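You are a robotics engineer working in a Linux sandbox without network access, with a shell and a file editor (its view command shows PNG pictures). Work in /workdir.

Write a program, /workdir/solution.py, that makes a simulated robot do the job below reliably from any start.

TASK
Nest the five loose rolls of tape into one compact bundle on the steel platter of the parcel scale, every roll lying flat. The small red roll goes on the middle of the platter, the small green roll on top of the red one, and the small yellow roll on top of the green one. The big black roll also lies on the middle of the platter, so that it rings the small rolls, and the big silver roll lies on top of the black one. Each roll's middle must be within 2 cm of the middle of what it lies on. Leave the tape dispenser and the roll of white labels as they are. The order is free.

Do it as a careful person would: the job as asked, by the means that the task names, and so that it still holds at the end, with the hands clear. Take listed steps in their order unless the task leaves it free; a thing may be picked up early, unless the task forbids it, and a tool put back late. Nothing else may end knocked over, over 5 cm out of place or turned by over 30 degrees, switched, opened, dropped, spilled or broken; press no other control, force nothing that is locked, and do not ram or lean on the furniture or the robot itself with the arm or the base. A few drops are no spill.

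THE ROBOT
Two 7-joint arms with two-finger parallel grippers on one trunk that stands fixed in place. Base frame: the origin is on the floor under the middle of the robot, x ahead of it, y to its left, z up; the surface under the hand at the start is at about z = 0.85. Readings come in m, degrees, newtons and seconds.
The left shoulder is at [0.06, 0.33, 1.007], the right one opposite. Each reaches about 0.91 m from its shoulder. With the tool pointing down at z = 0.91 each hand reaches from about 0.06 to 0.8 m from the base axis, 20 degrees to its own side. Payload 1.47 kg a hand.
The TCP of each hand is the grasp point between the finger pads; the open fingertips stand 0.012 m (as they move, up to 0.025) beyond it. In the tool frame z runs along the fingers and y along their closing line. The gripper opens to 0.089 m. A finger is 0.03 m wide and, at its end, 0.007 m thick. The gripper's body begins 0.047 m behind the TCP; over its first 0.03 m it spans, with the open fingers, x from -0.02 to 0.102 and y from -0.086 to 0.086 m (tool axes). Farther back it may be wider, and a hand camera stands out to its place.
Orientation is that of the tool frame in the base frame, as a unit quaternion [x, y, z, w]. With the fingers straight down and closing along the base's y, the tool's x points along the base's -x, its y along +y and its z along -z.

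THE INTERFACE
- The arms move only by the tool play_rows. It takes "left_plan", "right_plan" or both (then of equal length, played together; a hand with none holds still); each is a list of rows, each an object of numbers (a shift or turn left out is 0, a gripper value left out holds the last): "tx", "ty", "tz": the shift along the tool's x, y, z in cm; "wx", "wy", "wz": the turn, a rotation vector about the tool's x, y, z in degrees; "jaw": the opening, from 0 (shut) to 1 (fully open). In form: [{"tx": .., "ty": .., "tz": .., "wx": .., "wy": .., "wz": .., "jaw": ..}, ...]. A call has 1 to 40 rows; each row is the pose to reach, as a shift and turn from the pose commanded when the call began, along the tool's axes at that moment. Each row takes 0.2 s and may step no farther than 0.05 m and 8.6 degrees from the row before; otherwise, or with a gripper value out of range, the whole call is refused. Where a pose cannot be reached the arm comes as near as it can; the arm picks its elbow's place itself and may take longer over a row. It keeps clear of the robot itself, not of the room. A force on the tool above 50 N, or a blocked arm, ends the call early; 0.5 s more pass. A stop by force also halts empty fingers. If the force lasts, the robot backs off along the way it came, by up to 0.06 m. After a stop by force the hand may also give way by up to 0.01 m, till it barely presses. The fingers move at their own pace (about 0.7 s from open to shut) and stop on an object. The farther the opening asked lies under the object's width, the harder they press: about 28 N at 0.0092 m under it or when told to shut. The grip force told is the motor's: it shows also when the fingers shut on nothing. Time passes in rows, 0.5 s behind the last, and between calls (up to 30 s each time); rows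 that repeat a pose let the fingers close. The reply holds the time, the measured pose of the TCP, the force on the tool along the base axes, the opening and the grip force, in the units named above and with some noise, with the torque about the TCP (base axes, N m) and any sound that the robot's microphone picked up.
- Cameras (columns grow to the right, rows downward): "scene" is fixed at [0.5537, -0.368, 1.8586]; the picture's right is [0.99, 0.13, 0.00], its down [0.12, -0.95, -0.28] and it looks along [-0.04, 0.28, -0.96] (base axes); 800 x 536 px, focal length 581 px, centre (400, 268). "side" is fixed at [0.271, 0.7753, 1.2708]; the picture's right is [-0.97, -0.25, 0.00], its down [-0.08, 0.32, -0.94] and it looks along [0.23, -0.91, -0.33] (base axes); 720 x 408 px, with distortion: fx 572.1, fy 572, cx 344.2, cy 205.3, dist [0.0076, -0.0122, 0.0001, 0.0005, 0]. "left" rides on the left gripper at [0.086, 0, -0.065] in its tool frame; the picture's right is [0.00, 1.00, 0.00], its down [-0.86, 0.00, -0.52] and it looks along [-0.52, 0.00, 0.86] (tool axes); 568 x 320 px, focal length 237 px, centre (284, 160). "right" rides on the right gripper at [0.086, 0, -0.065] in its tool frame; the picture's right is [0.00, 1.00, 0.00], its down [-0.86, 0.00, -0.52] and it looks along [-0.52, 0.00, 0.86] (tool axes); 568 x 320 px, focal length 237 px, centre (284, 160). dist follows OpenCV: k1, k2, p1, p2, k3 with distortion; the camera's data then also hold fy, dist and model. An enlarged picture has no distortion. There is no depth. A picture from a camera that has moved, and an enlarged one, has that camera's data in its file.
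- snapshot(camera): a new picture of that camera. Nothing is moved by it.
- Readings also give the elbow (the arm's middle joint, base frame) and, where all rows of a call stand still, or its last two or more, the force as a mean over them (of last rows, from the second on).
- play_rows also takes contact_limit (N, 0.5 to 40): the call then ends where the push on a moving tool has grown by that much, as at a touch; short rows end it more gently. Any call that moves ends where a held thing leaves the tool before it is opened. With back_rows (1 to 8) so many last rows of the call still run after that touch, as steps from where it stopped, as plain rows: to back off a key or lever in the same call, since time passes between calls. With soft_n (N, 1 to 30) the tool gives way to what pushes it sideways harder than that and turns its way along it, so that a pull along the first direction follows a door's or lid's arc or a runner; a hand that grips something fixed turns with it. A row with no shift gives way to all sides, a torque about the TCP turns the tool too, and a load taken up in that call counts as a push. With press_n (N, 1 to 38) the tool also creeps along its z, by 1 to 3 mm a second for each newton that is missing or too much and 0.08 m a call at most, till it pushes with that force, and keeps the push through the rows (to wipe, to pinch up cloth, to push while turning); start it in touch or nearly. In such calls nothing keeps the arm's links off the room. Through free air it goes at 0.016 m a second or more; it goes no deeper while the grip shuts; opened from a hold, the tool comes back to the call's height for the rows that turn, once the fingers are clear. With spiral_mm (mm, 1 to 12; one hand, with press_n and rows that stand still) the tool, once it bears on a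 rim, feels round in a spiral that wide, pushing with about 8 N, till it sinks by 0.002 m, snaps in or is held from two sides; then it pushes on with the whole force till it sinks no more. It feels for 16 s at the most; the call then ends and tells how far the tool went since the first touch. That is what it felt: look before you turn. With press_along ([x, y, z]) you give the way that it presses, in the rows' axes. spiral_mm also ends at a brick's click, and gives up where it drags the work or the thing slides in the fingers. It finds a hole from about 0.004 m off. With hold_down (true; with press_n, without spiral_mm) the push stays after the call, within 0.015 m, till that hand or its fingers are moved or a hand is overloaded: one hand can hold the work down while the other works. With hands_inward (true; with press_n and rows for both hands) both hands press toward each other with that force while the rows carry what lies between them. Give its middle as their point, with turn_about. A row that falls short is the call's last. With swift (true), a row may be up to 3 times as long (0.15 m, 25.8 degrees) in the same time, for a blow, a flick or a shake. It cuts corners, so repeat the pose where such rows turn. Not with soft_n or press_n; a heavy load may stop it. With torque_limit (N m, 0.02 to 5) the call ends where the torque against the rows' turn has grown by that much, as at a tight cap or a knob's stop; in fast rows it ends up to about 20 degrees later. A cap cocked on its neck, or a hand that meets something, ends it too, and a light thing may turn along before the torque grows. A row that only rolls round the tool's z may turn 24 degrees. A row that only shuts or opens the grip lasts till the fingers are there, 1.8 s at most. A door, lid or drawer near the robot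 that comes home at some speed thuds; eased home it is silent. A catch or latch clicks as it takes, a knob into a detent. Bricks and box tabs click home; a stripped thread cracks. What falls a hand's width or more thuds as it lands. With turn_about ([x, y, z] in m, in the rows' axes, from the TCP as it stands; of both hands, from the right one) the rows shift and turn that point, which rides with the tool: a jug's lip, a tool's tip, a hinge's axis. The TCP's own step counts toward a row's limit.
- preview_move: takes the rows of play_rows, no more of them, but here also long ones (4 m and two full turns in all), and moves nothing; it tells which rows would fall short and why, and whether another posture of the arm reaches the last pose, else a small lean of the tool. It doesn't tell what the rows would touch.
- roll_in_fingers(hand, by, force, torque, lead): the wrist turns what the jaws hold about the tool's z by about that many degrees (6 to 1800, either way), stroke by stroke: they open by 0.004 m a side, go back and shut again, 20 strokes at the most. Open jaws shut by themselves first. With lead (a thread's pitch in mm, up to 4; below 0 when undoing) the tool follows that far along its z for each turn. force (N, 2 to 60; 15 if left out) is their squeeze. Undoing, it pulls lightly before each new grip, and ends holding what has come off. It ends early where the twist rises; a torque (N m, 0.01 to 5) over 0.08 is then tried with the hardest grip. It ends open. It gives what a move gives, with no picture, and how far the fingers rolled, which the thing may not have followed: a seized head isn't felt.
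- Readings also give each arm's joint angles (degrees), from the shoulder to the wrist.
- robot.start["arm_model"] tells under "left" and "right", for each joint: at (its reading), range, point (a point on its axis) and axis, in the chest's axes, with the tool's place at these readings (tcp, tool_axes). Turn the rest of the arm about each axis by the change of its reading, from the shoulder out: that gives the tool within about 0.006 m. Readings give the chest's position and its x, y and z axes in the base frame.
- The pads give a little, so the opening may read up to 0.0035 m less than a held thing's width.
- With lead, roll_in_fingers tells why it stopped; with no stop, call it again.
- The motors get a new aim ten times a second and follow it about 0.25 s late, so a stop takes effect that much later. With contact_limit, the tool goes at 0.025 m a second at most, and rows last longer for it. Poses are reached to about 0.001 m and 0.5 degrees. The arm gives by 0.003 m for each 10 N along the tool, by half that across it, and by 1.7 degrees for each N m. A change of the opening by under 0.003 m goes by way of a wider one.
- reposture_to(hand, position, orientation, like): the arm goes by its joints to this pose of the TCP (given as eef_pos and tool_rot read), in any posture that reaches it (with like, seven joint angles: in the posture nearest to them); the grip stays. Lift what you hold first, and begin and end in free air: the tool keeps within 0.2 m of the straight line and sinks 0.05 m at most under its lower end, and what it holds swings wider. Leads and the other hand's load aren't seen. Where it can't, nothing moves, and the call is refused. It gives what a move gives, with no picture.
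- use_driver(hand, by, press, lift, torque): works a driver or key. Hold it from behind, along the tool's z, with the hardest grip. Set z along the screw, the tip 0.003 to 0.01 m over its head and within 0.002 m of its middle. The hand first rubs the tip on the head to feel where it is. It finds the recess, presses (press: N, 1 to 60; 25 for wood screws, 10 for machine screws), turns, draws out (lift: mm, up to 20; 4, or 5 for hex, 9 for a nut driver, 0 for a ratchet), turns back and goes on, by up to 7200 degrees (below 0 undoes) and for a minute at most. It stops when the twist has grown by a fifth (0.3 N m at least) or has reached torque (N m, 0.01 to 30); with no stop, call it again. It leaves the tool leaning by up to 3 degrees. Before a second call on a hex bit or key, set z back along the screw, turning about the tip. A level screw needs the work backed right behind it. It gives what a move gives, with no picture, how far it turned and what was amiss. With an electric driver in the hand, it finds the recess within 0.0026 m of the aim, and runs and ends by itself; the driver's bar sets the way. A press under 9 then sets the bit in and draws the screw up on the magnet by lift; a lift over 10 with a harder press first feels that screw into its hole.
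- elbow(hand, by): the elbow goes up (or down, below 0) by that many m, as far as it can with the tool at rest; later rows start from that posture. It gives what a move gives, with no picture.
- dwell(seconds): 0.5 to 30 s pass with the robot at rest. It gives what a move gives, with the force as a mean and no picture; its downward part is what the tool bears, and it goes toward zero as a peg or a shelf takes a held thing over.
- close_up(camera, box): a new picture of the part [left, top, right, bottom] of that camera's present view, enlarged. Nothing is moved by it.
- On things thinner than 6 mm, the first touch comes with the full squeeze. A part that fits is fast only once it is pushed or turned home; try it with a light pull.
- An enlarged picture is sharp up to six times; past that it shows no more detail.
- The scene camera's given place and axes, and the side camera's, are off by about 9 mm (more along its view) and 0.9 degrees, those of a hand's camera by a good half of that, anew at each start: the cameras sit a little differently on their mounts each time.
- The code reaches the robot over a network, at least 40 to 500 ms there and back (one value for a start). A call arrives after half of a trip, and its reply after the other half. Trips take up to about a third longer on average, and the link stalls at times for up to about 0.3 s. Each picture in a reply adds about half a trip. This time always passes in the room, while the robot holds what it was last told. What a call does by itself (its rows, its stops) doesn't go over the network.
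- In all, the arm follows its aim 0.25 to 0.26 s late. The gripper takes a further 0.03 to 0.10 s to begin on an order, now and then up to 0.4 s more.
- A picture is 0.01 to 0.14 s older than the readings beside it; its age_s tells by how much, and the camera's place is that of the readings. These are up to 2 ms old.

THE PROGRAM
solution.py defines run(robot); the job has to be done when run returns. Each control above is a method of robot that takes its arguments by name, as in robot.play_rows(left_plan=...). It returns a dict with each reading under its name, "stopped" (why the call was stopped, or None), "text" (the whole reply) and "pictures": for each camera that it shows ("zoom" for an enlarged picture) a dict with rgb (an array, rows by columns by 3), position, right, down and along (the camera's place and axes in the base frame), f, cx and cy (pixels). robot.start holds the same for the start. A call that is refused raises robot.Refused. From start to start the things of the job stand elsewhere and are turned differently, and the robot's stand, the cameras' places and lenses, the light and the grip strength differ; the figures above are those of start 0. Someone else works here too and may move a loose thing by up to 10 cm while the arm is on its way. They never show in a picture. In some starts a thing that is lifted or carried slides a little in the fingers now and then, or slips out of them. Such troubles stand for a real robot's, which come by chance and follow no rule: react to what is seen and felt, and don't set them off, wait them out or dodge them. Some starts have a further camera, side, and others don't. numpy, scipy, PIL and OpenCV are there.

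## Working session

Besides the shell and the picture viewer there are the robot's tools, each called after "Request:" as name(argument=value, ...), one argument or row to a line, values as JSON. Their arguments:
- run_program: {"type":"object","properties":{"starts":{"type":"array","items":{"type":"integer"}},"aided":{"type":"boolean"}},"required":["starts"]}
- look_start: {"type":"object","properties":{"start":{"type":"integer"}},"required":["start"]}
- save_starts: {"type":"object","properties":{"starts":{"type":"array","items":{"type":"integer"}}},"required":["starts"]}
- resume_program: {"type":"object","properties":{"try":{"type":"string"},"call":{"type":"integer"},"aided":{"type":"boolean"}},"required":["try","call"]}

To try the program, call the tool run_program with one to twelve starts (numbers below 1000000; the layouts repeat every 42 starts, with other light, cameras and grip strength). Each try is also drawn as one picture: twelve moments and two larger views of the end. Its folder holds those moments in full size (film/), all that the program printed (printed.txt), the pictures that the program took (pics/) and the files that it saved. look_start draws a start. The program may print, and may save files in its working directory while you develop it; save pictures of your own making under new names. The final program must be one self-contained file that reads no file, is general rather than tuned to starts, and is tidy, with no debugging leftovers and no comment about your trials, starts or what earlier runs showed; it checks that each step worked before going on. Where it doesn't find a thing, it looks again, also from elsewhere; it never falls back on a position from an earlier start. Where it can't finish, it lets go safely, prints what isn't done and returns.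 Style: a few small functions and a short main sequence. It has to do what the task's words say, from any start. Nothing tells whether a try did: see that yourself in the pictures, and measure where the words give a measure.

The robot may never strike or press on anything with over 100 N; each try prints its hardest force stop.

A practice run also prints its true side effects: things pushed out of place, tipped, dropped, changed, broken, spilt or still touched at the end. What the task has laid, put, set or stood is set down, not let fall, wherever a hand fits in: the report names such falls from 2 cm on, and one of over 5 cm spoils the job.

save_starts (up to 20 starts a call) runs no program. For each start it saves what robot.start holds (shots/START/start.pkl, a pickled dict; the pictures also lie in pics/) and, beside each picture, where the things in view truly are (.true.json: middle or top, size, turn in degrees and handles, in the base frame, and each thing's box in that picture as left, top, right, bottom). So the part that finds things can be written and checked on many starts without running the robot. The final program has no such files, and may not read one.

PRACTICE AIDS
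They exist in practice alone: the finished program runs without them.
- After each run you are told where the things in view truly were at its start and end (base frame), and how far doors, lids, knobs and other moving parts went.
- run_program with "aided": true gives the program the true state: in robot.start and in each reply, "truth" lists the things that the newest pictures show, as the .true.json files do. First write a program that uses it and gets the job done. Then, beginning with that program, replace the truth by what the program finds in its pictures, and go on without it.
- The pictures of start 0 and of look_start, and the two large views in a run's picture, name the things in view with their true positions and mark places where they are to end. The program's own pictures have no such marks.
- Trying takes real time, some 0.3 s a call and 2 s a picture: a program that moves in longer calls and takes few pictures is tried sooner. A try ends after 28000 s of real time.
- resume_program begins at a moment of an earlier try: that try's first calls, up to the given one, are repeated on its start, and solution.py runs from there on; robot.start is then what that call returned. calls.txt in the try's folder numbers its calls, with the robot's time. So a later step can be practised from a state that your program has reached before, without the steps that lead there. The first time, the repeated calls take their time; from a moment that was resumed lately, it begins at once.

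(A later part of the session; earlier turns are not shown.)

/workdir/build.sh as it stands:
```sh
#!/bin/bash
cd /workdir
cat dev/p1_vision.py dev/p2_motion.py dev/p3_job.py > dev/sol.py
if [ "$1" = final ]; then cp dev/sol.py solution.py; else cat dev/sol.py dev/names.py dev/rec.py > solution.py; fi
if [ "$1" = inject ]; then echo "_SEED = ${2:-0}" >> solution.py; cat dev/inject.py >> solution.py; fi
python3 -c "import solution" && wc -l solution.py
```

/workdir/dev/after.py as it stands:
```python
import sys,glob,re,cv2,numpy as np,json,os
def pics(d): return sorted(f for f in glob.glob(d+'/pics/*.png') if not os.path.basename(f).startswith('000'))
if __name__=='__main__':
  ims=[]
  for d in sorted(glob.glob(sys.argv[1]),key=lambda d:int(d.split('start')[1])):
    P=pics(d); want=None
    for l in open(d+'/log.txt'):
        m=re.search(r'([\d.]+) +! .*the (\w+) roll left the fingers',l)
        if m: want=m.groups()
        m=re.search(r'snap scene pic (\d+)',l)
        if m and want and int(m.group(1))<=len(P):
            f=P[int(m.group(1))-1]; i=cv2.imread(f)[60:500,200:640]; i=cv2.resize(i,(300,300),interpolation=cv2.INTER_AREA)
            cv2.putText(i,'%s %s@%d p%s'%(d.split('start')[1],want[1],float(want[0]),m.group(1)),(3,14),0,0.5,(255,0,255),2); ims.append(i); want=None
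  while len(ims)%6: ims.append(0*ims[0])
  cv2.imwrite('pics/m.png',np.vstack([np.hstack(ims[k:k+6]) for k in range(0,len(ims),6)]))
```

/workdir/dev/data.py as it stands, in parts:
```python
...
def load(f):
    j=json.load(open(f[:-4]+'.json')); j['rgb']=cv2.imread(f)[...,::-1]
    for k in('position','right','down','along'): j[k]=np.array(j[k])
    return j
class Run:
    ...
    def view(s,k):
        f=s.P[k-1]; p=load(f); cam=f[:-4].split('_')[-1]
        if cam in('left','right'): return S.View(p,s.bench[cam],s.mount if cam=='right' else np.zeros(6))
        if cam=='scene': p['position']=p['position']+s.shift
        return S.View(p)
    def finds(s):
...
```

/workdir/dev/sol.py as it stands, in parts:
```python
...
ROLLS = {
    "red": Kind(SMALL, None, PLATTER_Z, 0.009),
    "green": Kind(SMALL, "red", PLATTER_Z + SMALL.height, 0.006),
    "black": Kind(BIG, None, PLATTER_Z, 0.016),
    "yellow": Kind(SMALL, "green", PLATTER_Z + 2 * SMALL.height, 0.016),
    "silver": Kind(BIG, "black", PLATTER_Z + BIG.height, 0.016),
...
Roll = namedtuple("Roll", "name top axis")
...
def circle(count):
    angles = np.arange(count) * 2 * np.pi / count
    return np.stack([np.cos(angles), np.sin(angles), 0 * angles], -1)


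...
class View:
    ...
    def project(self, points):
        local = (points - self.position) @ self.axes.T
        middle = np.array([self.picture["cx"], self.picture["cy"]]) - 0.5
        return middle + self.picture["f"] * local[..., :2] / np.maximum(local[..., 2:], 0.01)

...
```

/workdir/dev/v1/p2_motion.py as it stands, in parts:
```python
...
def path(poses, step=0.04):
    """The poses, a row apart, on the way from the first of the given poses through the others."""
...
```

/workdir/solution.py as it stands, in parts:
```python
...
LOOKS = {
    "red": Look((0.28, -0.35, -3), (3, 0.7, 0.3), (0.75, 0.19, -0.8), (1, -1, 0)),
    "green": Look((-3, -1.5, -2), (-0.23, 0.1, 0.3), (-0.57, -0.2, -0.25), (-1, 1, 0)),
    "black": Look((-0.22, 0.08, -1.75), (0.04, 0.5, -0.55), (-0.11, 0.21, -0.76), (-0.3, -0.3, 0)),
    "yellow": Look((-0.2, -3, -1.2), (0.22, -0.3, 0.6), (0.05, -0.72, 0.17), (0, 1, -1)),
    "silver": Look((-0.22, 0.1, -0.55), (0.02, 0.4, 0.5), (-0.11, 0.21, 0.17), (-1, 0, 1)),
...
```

```bash
cd /workdir && ./build.sh && python3 - <<'E'
import pickle,cv2,numpy as np
rows=[]
for s in (0,1,2,5):
    z=pickle.load(open(f'runs/009_start{s}/zoom.pkl','rb')); r=[]
    for n in ('red','green','yellow','black','silver'):
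        p=z[n][1]; i=p['rgb'][...,::-1]; h,w=i.shape[:2]
        if s==0: print(n,i.shape,p['f'],p['cx'],p['cy'],[k for k in p])
        k=150 if n in('red','green','yellow') else 266
        r.append(cv2.resize(i[h//2-k:h//2+k,w//2-k:w//2+k],(340,340),interpolation=cv2.INTER_AREA))
    rows.append(np.hstack(r))
cv2.imwrite('pics/m.png',np.vstack(rows))
E
```

```text
1155 solution.py
red (536, 800, 3) 3462.2 813.9 -285.9 ['position', 'right', 'down', 'along', 'f', 'cx', 'cy', 'age_s', 'rgb']
green (536, 800, 3) 3462.2 140.9 231.7 ['position', 'right', 'down', 'along', 'f', 'cx', 'cy', 'age_s', 'rgb']
yellow (536, 800, 3) 3462.2 740.7 643.2 ['position', 'right', 'down', 'along', 'f', 'cx', 'cy', 'age_s', 'rgb']
black (536, 800, 3) 3462.2 -873.9 270.4 ['position', 'right', 'down', 'along', 'f', 'cx', 'cy', 'age_s', 'rgb']
silver (536, 800, 3) 3462.2 -432.0 1161.9 ['position', 'right', 'down', 'along', 'f', 'cx', 'cy', 'age_s', 'rgb']
```

View /workdir/pics/m.png

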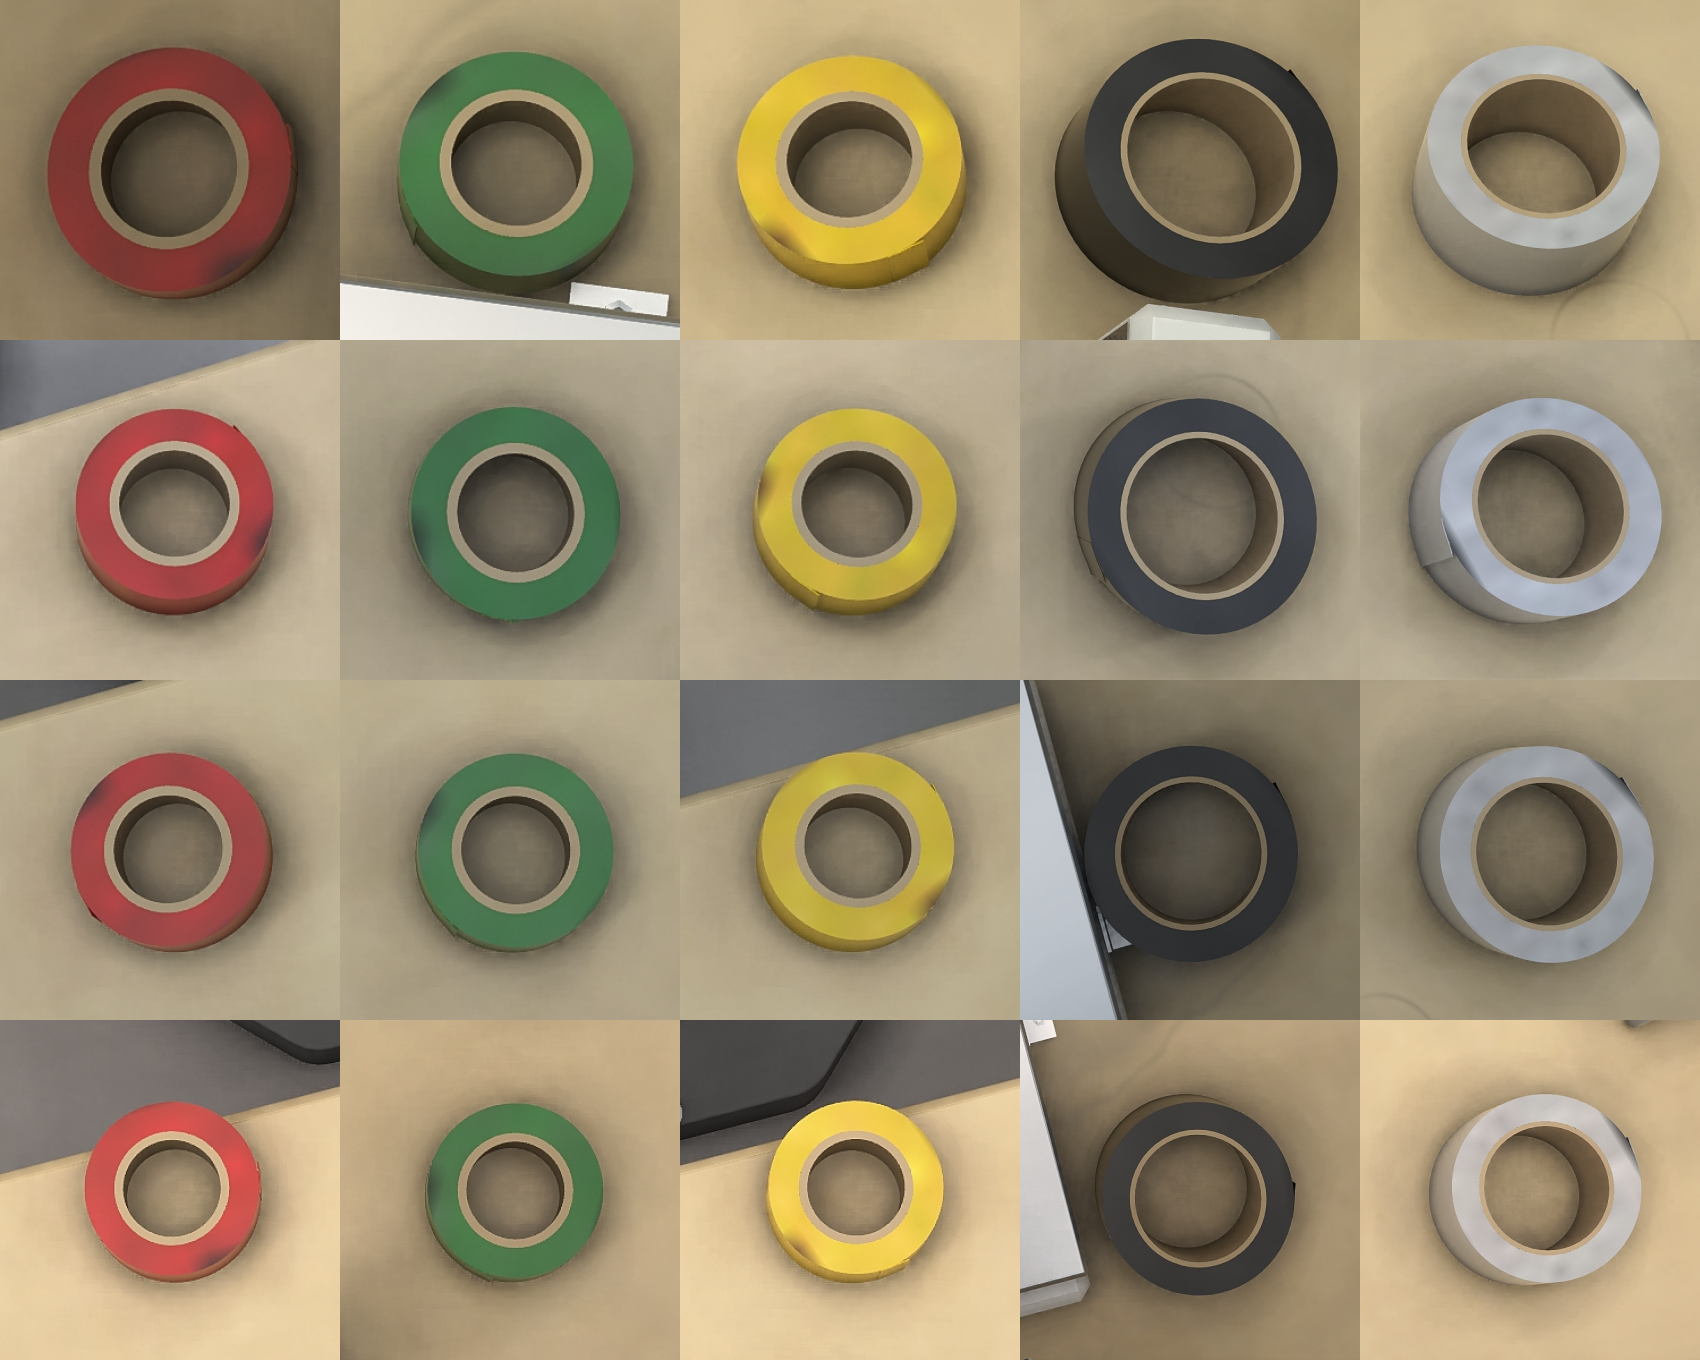

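Request:
run_program(
  starts=[58,61,85,88,96,97,99,101,102,103,86,87],
  aided=true,
)

```text
start 58: the program ran to its end; ended at 280 s after 197 calls; force stops 0; side effects: none; picture: runs/010_start58/film.png
truly, at the start (base frame, m): insulating tape middle [0.323, -0.365, 0.859], turned -159.0 degrees; parcel scale platter top [0.51, -0.27, 0.908], turned -90.0 degrees; insulating tape middle [0.349, 0.186, 0.859], turned 129.0 degrees; duct tape middle [0.755, 0.071, 0.874], turned -154.0 degrees; insulating tape middle [0.242, -0.052, 0.859], turned -17.0 degrees; duct tape middle [0.558, 0.294, 0.874], turned 71.0 degrees; parcel scale pan middle [0.51, -0.27, 0.904], slid to -0.0 (shut -0.002, open 0.012); parcel scale power switch middle [0.667, -0.2, 1.025], turned to 90.0 degrees (shut 0.0, open 90.0); tape dispenser middle [0.31, 0.4, 0.886], turned -80.0 degrees; parcel scale tare button middle [0.672, -0.345, 1.025], slid to -0.0 (shut 0.0, open 0.004)
truly, at the end (base frame, m): insulating tape middle [0.513, -0.263, 0.917], turned -128.0 degrees; parcel scale platter top [0.51, -0.27, 0.908], turned -90.0 degrees; insulating tape middle [0.513, -0.263, 0.936], turned 130.0 degrees; duct tape middle [0.514, -0.261, 0.932], turned -132.0 degrees; insulating tape middle [0.513, -0.261, 0.955], turned -18.0 degrees; duct tape middle [0.514, -0.261, 0.98], turned 85.0 degrees; drive hub middle [0.29, 0.55, 0.869], turned 90.0 degrees; tape dispenser middle [0.31, 0.4, 0.886], turned -80.0 degrees; water strainer middle [0.28, 0.68, 0.882], turned 90.0 degrees; parcel scale pan middle [0.51, -0.27, 0.904], slid to 0.0004 (shut -0.002, open 0.012); carton middle [0.41, -0.85, 0.915], turned -87.0 degrees
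truly, parts that move: parcel scale pan slides from -2 (shut) to 12 (open) mm: -0 at the start, -0 to 0.4 on the way, 0.4 at the end; parcel scale power switch turns from 0 (shut) to 90 (open) degrees: 90 at the start, 90 to 90 on the way, 90 at the end; parcel scale tare button slides from 0 (shut) to 4 (open) mm: -0 at the start, -0 to -0 on the way, -0 at the end
All five rolls are nested on the platter.
sim 280.2 cpu 14.8

start 61: the program ran to its end; ended at 222 s after 162 calls; force stops 0; side effects: none; picture: runs/010_start61/film.png
truly, at the start (base frame, m): insulating tape middle [0.441, -0.073, 0.859], turned -48.0 degrees; parcel scale platter top [0.66, -0.27, 0.908], turned -90.0 degrees; insulating tape middle [0.713, -0.02, 0.859], turned -33.0 degrees; duct tape middle [0.58, -0.064, 0.874], turned -165.0 degrees; insulating tape middle [0.527, 0.171, 0.859], turned 31.0 degrees; duct tape middle [0.605, 0.312, 0.874], turned -96.0 degrees; tape dispenser middle [0.46, 0.4, 0.886], turned -80.0 degrees; parcel scale pan middle [0.66, -0.27, 0.904], slid to -0.0 (shut -0.002, open 0.012)
truly, at the end (base frame, m): insulating tape middle [0.662, -0.271, 0.917], turned -47.0 degrees; parcel scale platter top [0.66, -0.27, 0.908], turned -90.0 degrees; insulating tape middle [0.662, -0.271, 0.936], turned -34.0 degrees; duct tape middle [0.662, -0.273, 0.932], turned -165.0 degrees; insulating tape middle [0.662, -0.272, 0.955], turned 37.0 degrees; duct tape middle [0.664, -0.272, 0.98], turned -91.0 degrees; drive hub middle [0.44, 0.55, 0.869], turned 90.0 degrees; tape dispenser middle [0.46, 0.4, 0.886], turned -80.0 degrees; water strainer middle [0.43, 0.68, 0.882], turned 90.0 degrees
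truly, parts that move: parcel scale pan slides from -2 (shut) to 12 (open) mm: -0 at the start, -0 to 0.4 on the way, 0.4 at the end; parcel scale tare button slides from 0 (shut) to 4 (open) mm: -0 at the start, -0 to -0 on the way, -0 at the end; parcel scale power switch turns from 0 (shut) to 90 (open) degrees: 90 at the start, 90 to 90 on the way, 90 at the end; packing bench top drawer slides from 0 (shut) to 382 (open) mm: 0 at the start, 0 to 0 on the way, 0 at the end; packing bench middle drawer slides from 0 (shut) to 382 (open) mm: 0 at the start, 0 to 0 on the way, 0 at the end; label printer print button slides from 0 (shut) to 4 (open) mm: -0 at the start, -0 to -0 on the way, -0 at the end
the yellow roll left the fingers
All five rolls are nested on the platter.
sim 222.1 cpu 13.4

start 85: the program ran to its end; ended at 377 s after 213 calls; force stops 0; side effects: none; picture: runs/010_start85/film.png
truly, at the start (base frame, m): insulating tape middle [0.457, 0.19, 0.859], turned -145.0 degrees; parcel scale platter top [0.71, -0.17, 0.908], turned -90.0 degrees; insulating tape middle [0.78, 0.159, 0.859], turned 72.0 degrees; duct tape middle [0.908, 0.253, 0.874], turned 14.0 degrees; insulating tape middle [0.509, 0.292, 0.859], turned 48.0 degrees; duct tape middle [0.771, 0.553, 0.874], turned 8.0 degrees; tape dispenser middle [0.51, 0.5, 0.886], turned -80.0 degrees; parcel scale pan middle [0.71, -0.17, 0.904], slid to -0.0 (shut -0.002, open 0.012)
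truly, at the end (base frame, m): insulating tape middle [0.709, -0.169, 0.917], turned -145.0 degrees; parcel scale platter top [0.71, -0.17, 0.908], turned -90.0 degrees; insulating tape middle [0.709, -0.169, 0.936], turned 53.0 degrees; duct tape middle [0.709, -0.17, 0.932], turned -31.0 degrees; insulating tape middle [0.711, -0.172, 0.955], turned 50.0 degrees; duct tape middle [0.709, -0.172, 0.98], turned -53.0 degrees; tape dispenser middle [0.51, 0.5, 0.886], turned -80.0 degrees; drive hub middle [0.49, 0.65, 0.869], turned 90.0 degrees; water strainer middle [0.48, 0.78, 0.882], turned 90.0 degrees
truly, parts that move: parcel scale pan slides from -2 (shut) to 12 (open) mm: -0 at the start, -0 to 0.4 on the way, 0.4 at the end; parcel scale tare button slides from 0 (shut) to 4 (open) mm: -0 at the start, -0 to -0 on the way, -0 at the end; parcel scale power switch turns from 0 (shut) to 90 (open) degrees: 90 at the start, 90 to 90 on the way, 90 at the end; packing bench top drawer slides from 0 (shut) to 382 (open) mm: 0 at the start, 0 to 0 on the way, 0 at the end; packing bench middle drawer slides from 0 (shut) to 382 (open) mm: 0 at the start, 0 to 0 on the way, 0 at the end; label printer print button slides from 0 (shut) to 4 (open) mm: -0 at the start, -0 to -0 on the way, -0 at the end; label printer label dial turns from 0 (shut) to 120 (open) degrees: 0 at the start, 0 to 0 on the way, 0 at the end; label printer lid turns from 0 (shut) to 88 (open) degrees: -0 at the start, -0 to -0 on the way, -0 at the end
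All five rolls are nested on the platter.
sim 376.8 cpu 14.8

start 88: the program ran to its end; ended at 282 s after 181 calls; force stops 0; side effects: none; picture: runs/010_start88/film.png
truly, at the start (base frame, m): insulating tape middle [0.618, 0.088, 0.859], turned 62.0 degrees; parcel scale platter top [0.71, -0.17, 0.908], turned -90.0 degrees; insulating tape middle [0.443, 0.198, 0.859], turned 12.0 degrees; duct tape middle [0.825, 0.043, 0.874], turned 4.0 degrees; insulating tape middle [0.659, 0.346, 0.859], turned 90.0 degrees; duct tape middle [0.918, 0.302, 0.874], turned 159.0 degrees; parcel scale pan middle [0.71, -0.17, 0.904], slid to -0.0 (shut -0.002, open 0.012); tape dispenser middle [0.51, 0.5, 0.886], turned -80.0 degrees
truly, at the end (base frame, m): insulating tape middle [0.709, -0.171, 0.917], turned 66.0 degrees; parcel scale platter top [0.71, -0.17, 0.908], turned -90.0 degrees; insulating tape middle [0.709, -0.172, 0.936], turned 13.0 degrees; duct tape middle [0.709, -0.172, 0.932], turned -24.0 degrees; insulating tape middle [0.708, -0.169, 0.955], turned 90.0 degrees; duct tape middle [0.708, -0.171, 0.98], turned 117.0 degrees; tape dispenser middle [0.51, 0.5, 0.886], turned -80.0 degrees; drive hub middle [0.49, 0.65, 0.869], turned 90.0 degrees
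truly, parts that move: parcel scale pan slides from -2 (shut) to 12 (open) mm: -0 at the start, -0 to 0.4 on the way, 0.4 at the end; parcel scale tare button slides from 0 (shut) to 4 (open) mm: -0 at the start, -0 to -0 on the way, -0 at the end; parcel scale power switch turns from 0 (shut) to 90 (open) degrees: 90 at the start, 90 to 90 on the way, 90 at the end; packing bench top drawer slides from 0 (shut) to 382 (open) mm: 0 at the start, 0 to 0 on the way, 0 at the end; packing bench middle drawer slides from 0 (shut) to 382 (open) mm: 0 at the start, 0 to 0 on the way, 0 at the end
All five rolls are nested on the platter.
sim 281.9 cpu 14.4

start 96: the program ran to its end; ended at 300 s after 186 calls; force stops 0; side effects: none; picture: runs/010_start96/film.png
truly, at the start (base frame, m): insulating tape middle [0.514, -0.162, 0.859], turned -98.0 degrees; parcel scale platter top [0.71, -0.22, 0.908], turned -90.0 degrees; insulating tape middle [0.659, 0.167, 0.859], turned -21.0 degrees; duct tape middle [0.816, 0.042, 0.874], turned -146.0 degrees; insulating tape middle [0.45, 0.198, 0.859], turned -166.0 degrees; duct tape middle [0.823, 0.322, 0.874], turned -153.0 degrees; parcel scale pan middle [0.71, -0.22, 0.904], slid to -0.0 (shut -0.002, open 0.012)
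truly, at the end (base frame, m): insulating tape middle [0.709, -0.221, 0.917], turned -99.0 degrees; parcel scale platter top [0.71, -0.22, 0.908], turned -90.0 degrees; insulating tape middle [0.71, -0.221, 0.936], turned -20.0 degrees; duct tape middle [0.71, -0.223, 0.932], turned -168.0 degrees; insulating tape middle [0.71, -0.223, 0.955], turned -165.0 degrees; duct tape middle [0.709, -0.223, 0.98], turned 176.0 degrees; tape dispenser middle [0.51, 0.45, 0.886], turned -80.0 degrees; drive hub middle [0.49, 0.6, 0.869], turned 90.0 degrees
truly, parts that move: parcel scale pan slides from -2 (shut) to 12 (open) mm: -0 at the start, -0 to 0.4 on the way, 0.4 at the end; parcel scale tare button slides from 0 (shut) to 4 (open) mm: -0 at the start, -0 to -0 on the way, -0 at the end; parcel scale power switch turns from 0 (shut) to 90 (open) degrees: 90 at the start, 90 to 90 on the way, 90 at the end; packing bench top drawer slides from 0 (shut) to 382 (open) mm: 0 at the start, 0 to 0 on the way, 0 at the end; packing bench middle drawer slides from 0 (shut) to 382 (open) mm: 0 at the start, 0 to 0 on the way, 0 at the end
All five rolls are nested on the platter.
sim 300.1 cpu 13.9

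start 97: the program ran to its end; ended at 322 s after 184 calls; force stops 0; side effects: none; picture: runs/010_start97/film.png
truly, at the start (base frame, m): insulating tape middle [0.396, -0.123, 0.859], turned 28.0 degrees; parcel scale platter top [0.66, -0.17, 0.908], turned -90.0 degrees; insulating tape middle [0.549, 0.02, 0.859], turned -71.0 degrees; duct tape middle [0.763, 0.266, 0.874], turned 94.0 degrees; insulating tape middle [0.384, 0.292, 0.859], turned -95.0 degrees; duct tape middle [0.548, 0.24, 0.874], turned 107.0 degrees; parcel scale pan middle [0.66, -0.17, 0.904], slid to -0.0 (shut -0.002, open 0.012); tape dispenser middle [0.46, 0.5, 0.886], turned -80.0 degrees
truly, at the end (base frame, m): insulating tape middle [0.66, -0.169, 0.917], turned 28.0 degrees; parcel scale platter top [0.66, -0.17, 0.908], turned -90.0 degrees; insulating tape middle [0.66, -0.17, 0.936], turned -72.0 degrees; duct tape middle [0.66, -0.17, 0.932], turned 95.0 degrees; insulating tape middle [0.66, -0.171, 0.955], turned -100.0 degrees; duct tape middle [0.659, -0.17, 0.98], turned 165.0 degrees; tape dispenser middle [0.46, 0.5, 0.886], turned -80.0 degrees; carton middle [0.56, -0.75, 0.915], turned -87.0 degrees
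truly, parts that move: parcel scale pan slides from -2 (shut) to 12 (open) mm: -0 at the start, -0 to 0.4 on the way, 0.4 at the end; parcel scale tare button slides from 0 (shut) to 4 (open) mm: -0 at the start, -0 to -0 on the way, -0 at the end; parcel scale power switch turns from 0 (shut) to 90 (open) degrees: 90 at the start, 90 to 90 on the way, 90 at the end; packing bench top drawer slides from 0 (shut) to 382 (open) mm: 0 at the start, 0 to 0 on the way, 0 at the end; packing bench middle drawer slides from 0 (shut) to 382 (open) mm: 0 at the start, 0 to 0 on the way, 0 at the end; label printer print button slides from 0 (shut) to 4 (open) mm: -0 at the start, -0 to -0 on the way, -0 at the end
the silver roll left the fingers
All five rolls are nested on the platter.
sim 321.3 cpu 14.8

start 99: the program ran to its end; ended at 377 s after 209 calls; force stops 0; side effects: none; picture: runs/010_start99/film.png
truly, at the start (base frame, m): insulating tape middle [0.406, 0.347, 0.859], turned -11.0 degrees; parcel scale platter top [0.66, -0.17, 0.908], turned -90.0 degrees; insulating tape middle [0.443, 0.26, 0.859], turned -176.0 degrees; duct tape middle [0.798, 0.053, 0.874], turned -65.0 degrees; insulating tape middle [0.526, 0.362, 0.859], turned -16.0 degrees; duct tape middle [0.751, 0.53, 0.874], turned 28.0 degrees; tape dispenser middle [0.46, 0.5, 0.886], turned -80.0 degrees; drive hub middle [0.44, 0.65, 0.869], turned 90.0 degrees; parcel scale pan middle [0.66, -0.17, 0.904], slid to -0.0 (shut -0.002, open 0.012); water strainer middle [0.43, 0.78, 0.882], turned 90.0 degrees
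truly, at the end (base frame, m): insulating tape middle [0.662, -0.171, 0.917], turned -8.0 degrees; parcel scale platter top [0.66, -0.17, 0.908], turned -90.0 degrees; insulating tape middle [0.663, -0.172, 0.936], turned -177.0 degrees; duct tape middle [0.662, -0.173, 0.932], turned -70.0 degrees; insulating tape middle [0.663, -0.17, 0.955], turned -15.0 degrees; duct tape middle [0.662, -0.173, 0.98], turned 33.0 degrees; tape dispenser middle [0.46, 0.5, 0.886], turned -80.0 degrees; drive hub middle [0.44, 0.65, 0.869], turned 90.0 degrees; water strainer middle [0.43, 0.78, 0.882], turned 90.0 degrees; carton middle [0.56, -0.75, 0.915], turned -87.0 degrees
truly, parts that move: parcel scale pan slides from -2 (shut) to 12 (open) mm: -0 at the start, -0 to 0.4 on the way, 0.4 at the end; parcel scale tare button slides from 0 (shut) to 4 (open) mm: -0 at the start, -0 to -0 on the way, -0 at the end; parcel scale power switch turns from 0 (shut) to 90 (open) degrees: 90 at the start, 90 to 90 on the way, 90 at the end; packing bench top drawer slides from 0 (shut) to 382 (open) mm: 0 at the start, 0 to 0 on the way, 0 at the end; label printer print button slides from 0 (shut) to 4 (open) mm: -0 at the start, -0 to -0 on the way, -0 at the end; packing bench middle drawer slides from 0 (shut) to 382 (open) mm: 0 at the start, 0 to 0 on the way, 0 at the end; label printer label dial turns from 0 (shut) to 120 (open) degrees: 0 at the start, 0 to 0 on the way, 0 at the end; label printer lid turns from 0 (shut) to 88 (open) degrees: -0 at the start, -0 to -0 on the way, -0 at the end
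All five rolls are nested on the platter.
sim 376.8 cpu 15.5

start 101: the program ran to its end; ended at 298 s after 193 calls; force stops 0; side effects: none; picture: runs/010_start101/film.png
truly, at the start (base frame, m): insulating tape middle [0.351, 0.004, 0.859], turned -169.0 degrees; parcel scale platter top [0.61, -0.22, 0.908], turned -90.0 degrees; insulating tape middle [0.632, 0.028, 0.859], turned 127.0 degrees; duct tape middle [0.64, 0.18, 0.874], turned 176.0 degrees; insulating tape middle [0.517, 0.189, 0.859], turned 165.0 degrees; duct tape middle [0.577, 0.496, 0.874], turned 172.0 degrees; tape dispenser middle [0.41, 0.45, 0.886], turned -80.0 degrees; parcel scale pan middle [0.61, -0.22, 0.904], slid to -0.0 (shut -0.002, open 0.012); parcel scale power switch middle [0.767, -0.15, 1.025], turned to 90.0 degrees (shut 0.0, open 90.0)
truly, at the end (base frame, m): insulating tape middle [0.611, -0.221, 0.917], turned 171.0 degrees; parcel scale platter top [0.61, -0.22, 0.908], turned -90.0 degrees; insulating tape middle [0.611, -0.221, 0.936], turned 127.0 degrees; duct tape middle [0.61, -0.221, 0.932], turned 177.0 degrees; insulating tape middle [0.611, -0.221, 0.955], turned 165.0 degrees; duct tape middle [0.61, -0.221, 0.98], turned -169.0 degrees; tape dispenser middle [0.41, 0.45, 0.886], turned -80.0 degrees; drive hub middle [0.39, 0.6, 0.869], turned 90.0 degrees; water strainer middle [0.38, 0.73, 0.882], turned 90.0 degrees; carton middle [0.51, -0.8, 0.915], turned -87.0 degrees
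truly, parts that move: parcel scale pan slides from -2 (shut) to 12 (open) mm: -0 at the start, -0 to 0.4 on the way, 0.4 at the end; parcel scale power switch turns from 0 (shut) to 90 (open) degrees: 90 at the start, 90 to 90 on the way, 90 at the end; parcel scale tare button slides from 0 (shut) to 4 (open) mm: -0 at the start, -0 to -0 on the way, -0 at the end; packing bench top drawer slides from 0 (shut) to 382 (open) mm: 0 at the start, 0 to 0 on the way, 0 at the end; packing bench middle drawer slides from 0 (shut) to 382 (open) mm: 0 at the start, 0 to 0 on the way, 0 at the end; label printer lid turns from 0 (shut) to 88 (open) degrees: -0 at the start, -0 to -0 on the way, -0 at the end
the silver roll left the fingers
All five rolls are nested on the platter.
sim 297.9 cpu 15.8

start 102: the program ran to its end; ended at 257 s after 178 calls; force stops 0; side effects: none; picture: runs/010_start102/film.png
truly, at the start (base frame, m): insulating tape middle [0.567, 0.14, 0.859], turned 57.0 degrees; parcel scale platter top [0.66, -0.22, 0.908], turned -90.0 degrees; insulating tape middle [0.395, 0.031, 0.859], turned -102.0 degrees; duct tape middle [0.884, -0.003, 0.874], turned 171.0 degrees; insulating tape middle [0.567, -0.025, 0.859], turned 39.0 degrees; duct tape middle [0.806, 0.369, 0.874], turned 47.0 degrees; tape dispenser middle [0.46, 0.45, 0.886], turned -80.0 degrees; parcel scale pan middle [0.66, -0.22, 0.904], slid to -0.0 (shut -0.002, open 0.012)
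truly, at the end (base frame, m): insulating tape middle [0.66, -0.221, 0.917], turned 56.0 degrees; parcel scale platter top [0.66, -0.22, 0.908], turned -90.0 degrees; insulating tape middle [0.66, -0.221, 0.936], turned -102.0 degrees; duct tape middle [0.66, -0.222, 0.932], turned 173.0 degrees; insulating tape middle [0.66, -0.221, 0.955], turned 44.0 degrees; duct tape middle [0.66, -0.221, 0.98], turned 103.0 degrees; tape dispenser middle [0.46, 0.45, 0.886], turned -80.0 degrees; drive hub middle [0.44, 0.6, 0.869], turned 90.0 degrees; water strainer middle [0.43, 0.73, 0.882], turned 90.0 degrees
truly, parts that move: parcel scale pan slides from -2 (shut) to 12 (open) mm: -0 at the start, -0 to 0.4 on the way, 0.4 at the end; parcel scale tare button slides from 0 (shut) to 4 (open) mm: -0 at the start, -0 to -0 on the way, -0 at the end; parcel scale power switch turns from 0 (shut) to 90 (open) degrees: 90 at the start, 90 to 90 on the way, 90 at the end; packing bench top drawer slides from 0 (shut) to 382 (open) mm: 0 at the start, 0 to 0 on the way, 0 at the end; packing bench middle drawer slides from 0 (shut) to 382 (open) mm: 0 at the start, 0 to 0 on the way, 0 at the end
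the silver roll left the fingers
All five rolls are nested on the platter.
sim 257.1 cpu 14.7

start 103: the program ran to its end; ended at 263 s after 153 calls; force stops 0; side effects: none; picture: runs/010_start103/film.png
truly, at the start (base frame, m): insulating tape middle [0.441, -0.073, 0.859], turned -48.0 degrees; parcel scale platter top [0.66, -0.27, 0.908], turned -90.0 degrees; insulating tape middle [0.713, -0.02, 0.859], turned -33.0 degrees; duct tape middle [0.58, -0.064, 0.874], turned -165.0 degrees; insulating tape middle [0.527, 0.171, 0.859], turned 31.0 degrees; duct tape middle [0.605, 0.312, 0.874], turned -96.0 degrees; parcel scale pan middle [0.66, -0.27, 0.904], slid to -0.0 (shut -0.002, open 0.012); tape dispenser middle [0.46, 0.4, 0.886], turned -80.0 degrees
truly, at the end (base frame, m): insulating tape middle [0.66, -0.272, 0.917], turned -47.0 degrees; parcel scale platter top [0.66, -0.27, 0.908], turned -90.0 degrees; insulating tape middle [0.66, -0.271, 0.936], turned -38.0 degrees; duct tape middle [0.661, -0.271, 0.932], turned -165.0 degrees; insulating tape middle [0.66, -0.273, 0.955], turned 31.0 degrees; duct tape middle [0.66, -0.273, 0.98], turned -52.0 degrees; drive hub middle [0.44, 0.55, 0.869], turned 90.0 degrees; tape dispenser middle [0.46, 0.4, 0.886], turned -80.0 degrees
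truly, parts that move: parcel scale pan slides from -2 (shut) to 12 (open) mm: -0 at the start, -0 to 0.4 on the way, 0.4 at the end; parcel scale tare button slides from 0 (shut) to 4 (open) mm: -0 at the start, -0 to -0 on the way, -0 at the end; parcel scale power switch turns from 0 (shut) to 90 (open) degrees: 90 at the start, 90 to 90 on the way, 90 at the end; packing bench top drawer slides from 0 (shut) to 382 (open) mm: 0 at the start, 0 to 0 on the way, 0 at the end; packing bench middle drawer slides from 0 (shut) to 382 (open) mm: 0 at the start, 0 to 0 on the way, 0 at the end; label printer print button slides from 0 (shut) to 4 (open) mm: -0 at the start, -0 to -0 on the way, -0 at the end; label printer label dial turns from 0 (shut) to 120 (open) degrees: 0 at the start, 0 to 0 on the way, 0 at the end
the silver roll left the fingers
All five rolls are nested on the platter.
sim 262.8 cpu 12.5

start 86: the program ran to its end; ended at 203 s after 140 calls; force stops 0; side effects: none; picture: runs/010_start86/film.png
truly, at the start (base frame, m): insulating tape middle [0.42, -0.064, 0.859], turned 25.0 degrees; parcel scale platter top [0.66, -0.17, 0.908], turned -90.0 degrees; insulating tape middle [0.51, 0.182, 0.859], turned 37.0 degrees; duct tape middle [0.633, 0.039, 0.874], turned -157.0 degrees; insulating tape middle [0.396, 0.28, 0.859], turned -157.0 degrees; duct tape middle [0.744, 0.391, 0.874], turned -154.0 degrees; tape dispenser middle [0.46, 0.5, 0.886], turned -80.0 degrees; parcel scale pan middle [0.66, -0.17, 0.904], slid to -0.0 (shut -0.002, open 0.012)
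truly, at the end (base frame, m): insulating tape middle [0.66, -0.167, 0.917], turned 24.0 degrees; parcel scale platter top [0.66, -0.17, 0.908], turned -90.0 degrees; insulating tape middle [0.66, -0.167, 0.936], turned 37.0 degrees; duct tape middle [0.659, -0.169, 0.932], turned -168.0 degrees; insulating tape middle [0.659, -0.169, 0.955], turned -155.0 degrees; duct tape middle [0.66, -0.169, 0.98], turned -155.0 degrees; tape dispenser middle [0.46, 0.5, 0.886], turned -80.0 degrees; carton middle [0.56, -0.75, 0.915], turned -87.0 degrees
truly, parts that move: parcel scale pan slides from -2 (shut) to 12 (open) mm: -0 at the start, -0 to 0.4 on the way, 0.4 at the end; parcel scale tare button slides from 0 (shut) to 4 (open) mm: -0 at the start, -0 to -0 on the way, -0 at the end; parcel scale power switch turns from 0 (shut) to 90 (open) degrees: 90 at the start, 90 to 90 on the way, 90 at the end; packing bench top drawer slides from 0 (shut) to 382 (open) mm: 0 at the start, 0 to 0 on the way, 0 at the end; packing bench middle drawer slides from 0 (shut) to 382 (open) mm: 0 at the start, 0 to 0 on the way, 0 at the end; label printer print button slides from 0 (shut) to 4 (open) mm: -0 at the start, -0 to -0 on the way, -0 at the end
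All five rolls are nested on the platter.
sim 202.5 cpu 12.0

start 87: the program ran to its end; ended at 272 s after 193 calls; force stops 0; side effects: none; picture: runs/010_start87/film.png
truly, at the start (base frame, m): insulating tape middle [0.461, -0.075, 0.859], turned 125.0 degrees; parcel scale platter top [0.66, -0.22, 0.908], turned -90.0 degrees; insulating tape middle [0.494, 0.096, 0.859], turned 123.0 degrees; duct tape middle [0.8, 0.179, 0.874], turned -60.0 degrees; insulating tape middle [0.605, 0.355, 0.859], turned -131.0 degrees; duct tape middle [0.796, 0.358, 0.874], turned -114.0 degrees; parcel scale pan middle [0.66, -0.22, 0.904], slid to -0.0 (shut -0.002, open 0.012); tape dispenser middle [0.46, 0.45, 0.886], turned -80.0 degrees
truly, at the end (base frame, m): insulating tape middle [0.659, -0.22, 0.917], turned 125.0 degrees; parcel scale platter top [0.66, -0.22, 0.908], turned -90.0 degrees; insulating tape middle [0.659, -0.221, 0.936], turned 124.0 degrees; duct tape middle [0.659, -0.221, 0.932], turned -68.0 degrees; insulating tape middle [0.659, -0.222, 0.955], turned -131.0 degrees; duct tape middle [0.657, -0.222, 0.98], turned -119.0 degrees; tape dispenser middle [0.46, 0.45, 0.886], turned -80.0 degrees; drive hub middle [0.44, 0.6, 0.869], turned 90.0 degrees; water strainer middle [0.43, 0.73, 0.882], turned 90.0 degrees
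truly, parts that move: parcel scale pan slides from -2 (shut) to 12 (open) mm: -0 at the start, -0 to 0.4 on the way, 0.4 at the end; parcel scale tare button slides from 0 (shut) to 4 (open) mm: -0 at the start, -0 to -0 on the way, -0 at the end; parcel scale power switch turns from 0 (shut) to 90 (open) degrees: 90 at the start, 90 to 90 on the way, 90 at the end; packing bench top drawer slides from 0 (shut) to 382 (open) mm: 0 at the start, 0 to 0 on the way, 0 at the end; packing bench middle drawer slides from 0 (shut) to 382 (open) mm: 0 at the start, 0 to 0 on the way, 0 at the end; label printer print button slides from 0 (shut) to 4 (open) mm: -0 at the start, -0 to -0 on the way, -0 at the end; label printer lid turns from 0 (shut) to 88 (open) degrees: -0 at the start, -0 to -0 on the way, -0 at the end
All five rolls are nested on the platter.
sim 272.0 cpu 15.0
```

```bash
cd /workdir && cat > dev/t_mark.py <<'E'
import sys,glob,pickle; sys.path.insert(0,'dev')
from data import *
out=[]
for d in sorted(glob.glob('runs/00[78]_*')+glob.glob('runs/010_*')):
    r=Run(d)
    for f in r.finds():
        if f['ctx'] in('approach','take_stock') and f['cam'] in('left','right') and f['tilt']<6 and (f['ttilt']<5 or f['ttilt']>175) and np.linalg.norm(f['err'])<15:
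            v=r.view(f['k']); roll=S.Roll(f['name'],f['top'],S.UP); size=S.ROLLS[f['name']].size
            rad=np.linspace(size.core,size.radius,12)
            pts=roll.top+rad[:,None,None]*S.circle(120)
            px=v.project(pts); 
            img=np.stack([S.ndimage.map_coordinates(v.rgb[...,c],[px[...,1],px[...,0]],order=1) for c in range(3)],-1)
            out.append(dict(f,d=d,img=img))
pickle.dump(out,open('dev/marks.pkl','wb'))
print(len(out))
import collections
print(collections.Counter((o['name'],o['ctx'],o['ttilt']>90) for o in out))
E
time python3 dev/t_mark.py
```

```text
573
Counter({('silver', 'approach', False): 107, ('black', 'approach', False): 103, ('green', 'approach', False): 68, ('yellow', 'approach', False): 60, ('red', 'approach', False): 54, ('black', 'take_stock', False): 38, ('silver', 'take_stock', False): 37, ('green', 'take_stock', False): 27, ('red', 'take_stock', False): 25, ('yellow', 'take_stock', True): 17, ('yellow', 'take_stock', False): 12, ('red', 'take_stock', True): 6, ('yellow', 'approach', True): 6, ('red', 'approach', True): 5, ('green', 'approach', True): 4, ('green', 'take_stock', True): 3, ('black', 'approach', True): 1})
real	0m16.457s
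user	0m13.238s
sys	0m0.878s
```

```bash
cd /workdir && cat > dev/t_mark2.py <<'E'
import pickle,numpy as np,cv2
from scipy import ndimage
O=pickle.load(open('dev/marks.pkl','rb'))
def mark(o):
    g=np.log(o['img'].max(-1)+1e-3)
    d=g[8:10].mean(0)-g[2:5].mean(0)
    d=ndimage.uniform_filter1d(d,3,mode='wrap')
    return ((np.roll(d,6)+np.roll(d,-6))/2-d).max()
for n in('red','green','yellow','silver','black'):
  for ctx in('approach','take_stock'):
    for fl in(False,True):
        m=np.sort([mark(o) for o in O if o['name']==n and (o['ttilt']>90)==fl and o['ctx']==ctx])
        if len(m): print(n,ctx,fl,len(m),np.round(m[:8],2),np.round(np.median(m),2),np.round(m[-3:],2))
rows=[]
for n in('red','green','yellow','black','silver'):
    col=[]
    for fl in(False,True):
        L=[o for o in O if o['name']==n and (o['ttilt']>90)==fl and o['ctx']=='approach']; L.sort(key=mark)
        for o in (L[:6]+[None]*6)[:6]:
            i=np.zeros((12,120,3)) if o is None else o['img']*[204,184,146]
            col.append(np.pad(cv2.resize(i.clip(0,255).astype(np.uint8)[...,::-1],(300,36)),((2,2),(2,2),(0,0))))
    rows.append(np.vstack(col))
cv2.imwrite('pics/m.png',np.hstack(rows))
E
python3 dev/t_mark2.py
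```

```text
red approach False 54 [0.2  0.2  0.22 0.22 0.23 0.23 0.24 0.24] 0.26 [0.32 0.33 0.41]
red approach True 5 [0.06 0.06 0.08 0.08 0.12] 0.08 [0.08 0.08 0.12]
red take_stock False 25 [0.2  0.21 0.21 0.21 0.21 0.22 0.22 0.23] 0.25 [0.26 0.27 0.39]
red take_stock True 6 [0.05 0.05 0.06 0.07 0.19 0.83] 0.06 [0.07 0.19 0.83]
green approach False 68 [0.14 0.15 0.16 0.16 0.16 0.16 0.17 0.17] 0.21 [0.25 0.26 0.27]
green approach True 4 [0.05 0.05 0.07 0.08] 0.06 [0.05 0.07 0.08]
green take_stock False 27 [0.09 0.1  0.12 0.13 0.13 0.14 0.14 0.15] 0.21 [0.23 0.24 0.61]
green take_stock True 3 [0.05 0.06 0.06] 0.06 [0.05 0.06 0.06]
yellow approach False 60 [0.21 0.23 0.23 0.24 0.24 0.24 0.24 0.24] 0.27 [0.3  0.31 0.31]
yellow approach True 6 [0.06 0.07 0.07 0.08 0.09 0.12] 0.07 [0.08 0.09 0.12]
yellow take_stock False 12 [0.24 0.24 0.25 0.25 0.25 0.26 0.28 0.28] 0.27 [0.29 0.29 0.3 ]
yellow take_stock True 17 [0.04 0.07 0.07 0.07 0.08 0.08 0.09 0.09] 0.09 [0.15 0.38 0.73]
silver approach False 107 [0.16 0.18 0.19 0.19 0.19 0.2  0.2  0.2 ] 0.41 [1.35 1.68 1.85]
silver take_stock False 37 [0.14 0.15 0.16 0.16 0.16 0.16 0.17 0.18] 0.21 [0.24 0.24 0.27]
black approach False 103 [0.04 0.06 0.07 0.07 0.07 0.08 0.08 0.09] 0.25 [1.16 3.01 5.99]
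black approach True 1 [0.32] 0.32 [0.32]
black take_stock False 38 [0.04 0.04 0.04 0.04 0.05 0.05 0.05 0.06] 0.07 [0.67 0.81 0.82]
```

View /workdir/pics/m.png

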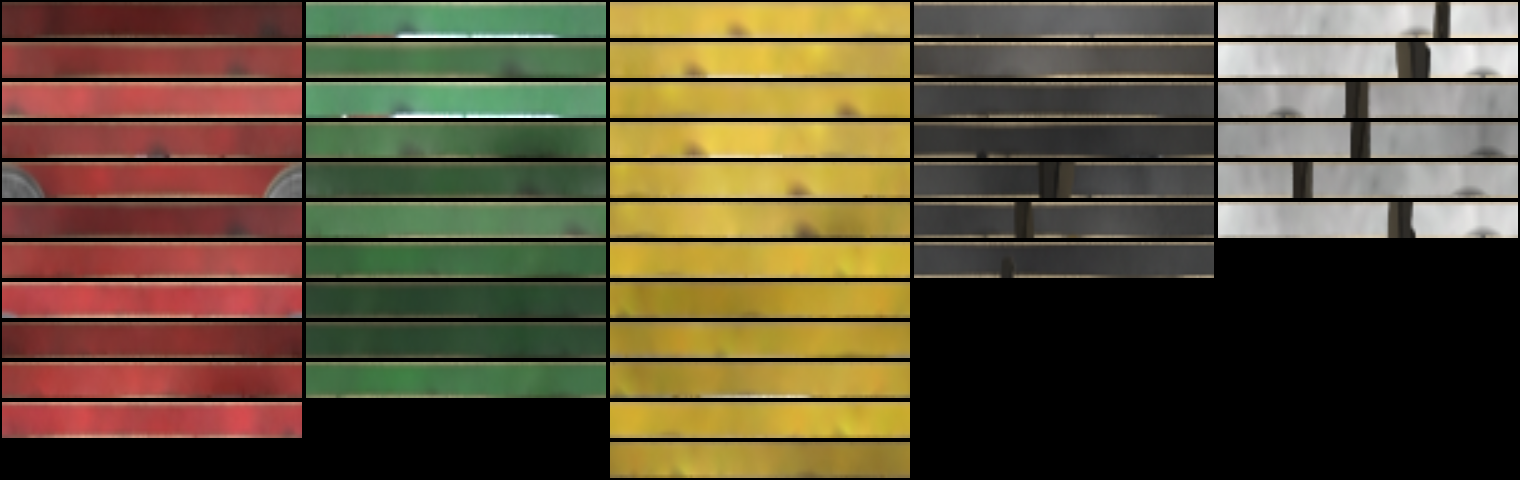

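```bash
cd /workdir && cat > dev/t_mark3.py <<'E'
import pickle,numpy as np,cv2,sys
sys.path.insert(0,'.')
import solution as S
from scipy import ndimage
O=pickle.load(open('dev/marks.pkl','rb'))
def m1(o,a,b,w):
    t=o['img']@np.array(S.LOOKS[o['name']].contrast)
    d=t[a:b].mean(0)/t[3:6].mean(0)
    d=ndimage.uniform_filter1d(d,w,mode='wrap')
    return 1-d.min()/np.median(d)
def m2(o,a,b,w):
    t=o['img']@np.array(S.LOOKS[o['name']].contrast)
    d=t[a:b].mean(0)
    d=ndimage.uniform_filter1d(d,w,mode='wrap')
    return 1-(d/ndimage.median_filter(d,21,mode='wrap')).min()
for f,args in ((m1,(8,10,3)),(m1,(9,10,3)),(m2,(8,10,3)),(m2,(9,10,3)),(m2,(9,10,1))):
  print(f.__name__,args)
  for n in('red','green','yellow'):
    m=[np.sort([f(o,*args) for o in O if o['name']==n and (o['ttilt']>90)==fl and o['ctx']=='approach']) for fl in(False,True)]
    print('  ',n,np.round(m[0][:4],2),np.round(np.median(m[0]),2),np.round(m[0][-2:],2),'|',np.round(m[1],2))
E
python3 dev/t_mark3.py
```

```text
m1 (8, 10, 3)
   red [0.35 0.36 0.37 0.37] 0.42 [3.81 4.21] | [0.07 0.09 0.13 0.16 0.19]
   green [0.3 0.3 0.3 0.3] 0.35 [0.4  0.42] | [0.1  0.11 0.13 0.16]
   yellow [0.34 0.35 0.36 0.38] 0.41 [0.51 0.51] | [0.05 0.05 0.06 0.06 0.07 0.09]
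m1 (9, 10, 3)
   red [0.41 0.41 0.41 0.43] 0.48 [3.82 4.38] | [0.1  0.11 0.17 0.23 0.23]
   green [0.32 0.33 0.33 0.34] 0.41 [0.48 0.5 ] | [0.11 0.14 0.16 0.17]
   yellow [0.39 0.4  0.4  0.43] 0.48 [0.57 0.58] | [0.06 0.06 0.09 0.09 0.09 0.14]
m2 (8, 10, 3)
   red [0.05 0.07 0.29 0.35] 0.44 [0.52 0.55] | [0.07 0.09 0.1  0.12 0.12]
   green [0.25 0.25 0.25 0.26] 0.3 [0.35 0.35] | [0.06 0.07 0.08 0.08]
   yellow [0.37 0.39 0.39 0.39] 0.44 [0.5  0.51] | [0.07 0.07 0.08 0.09 0.09 0.12]
m2 (9, 10, 3)
   red [0.07 0.07 0.3  0.4 ] 0.48 [0.56 0.6 ] | [0.09 0.09 0.12 0.12 0.17]
   green [0.26 0.28 0.28 0.28] 0.34 [0.4 0.4] | [0.07 0.09 0.1  0.12]
   yellow [0.42 0.43 0.44 0.44] 0.49 [0.56 0.58] | [0.08 0.09 0.09 0.11 0.11 0.14]
m2 (9, 10, 1)
   red [0.07 0.08 0.38 0.42] 0.51 [0.6  0.63] | [0.08 0.11 0.13 0.13 0.19]
   green [0.27 0.29 0.3  0.3 ] 0.36 [0.42 0.42] | [0.08 0.1  0.1  0.13]
   yellow [0.44 0.45 0.46 0.47] 0.52 [0.6  0.61] | [0.09 0.09 0.1  0.12 0.13 0.15]
```

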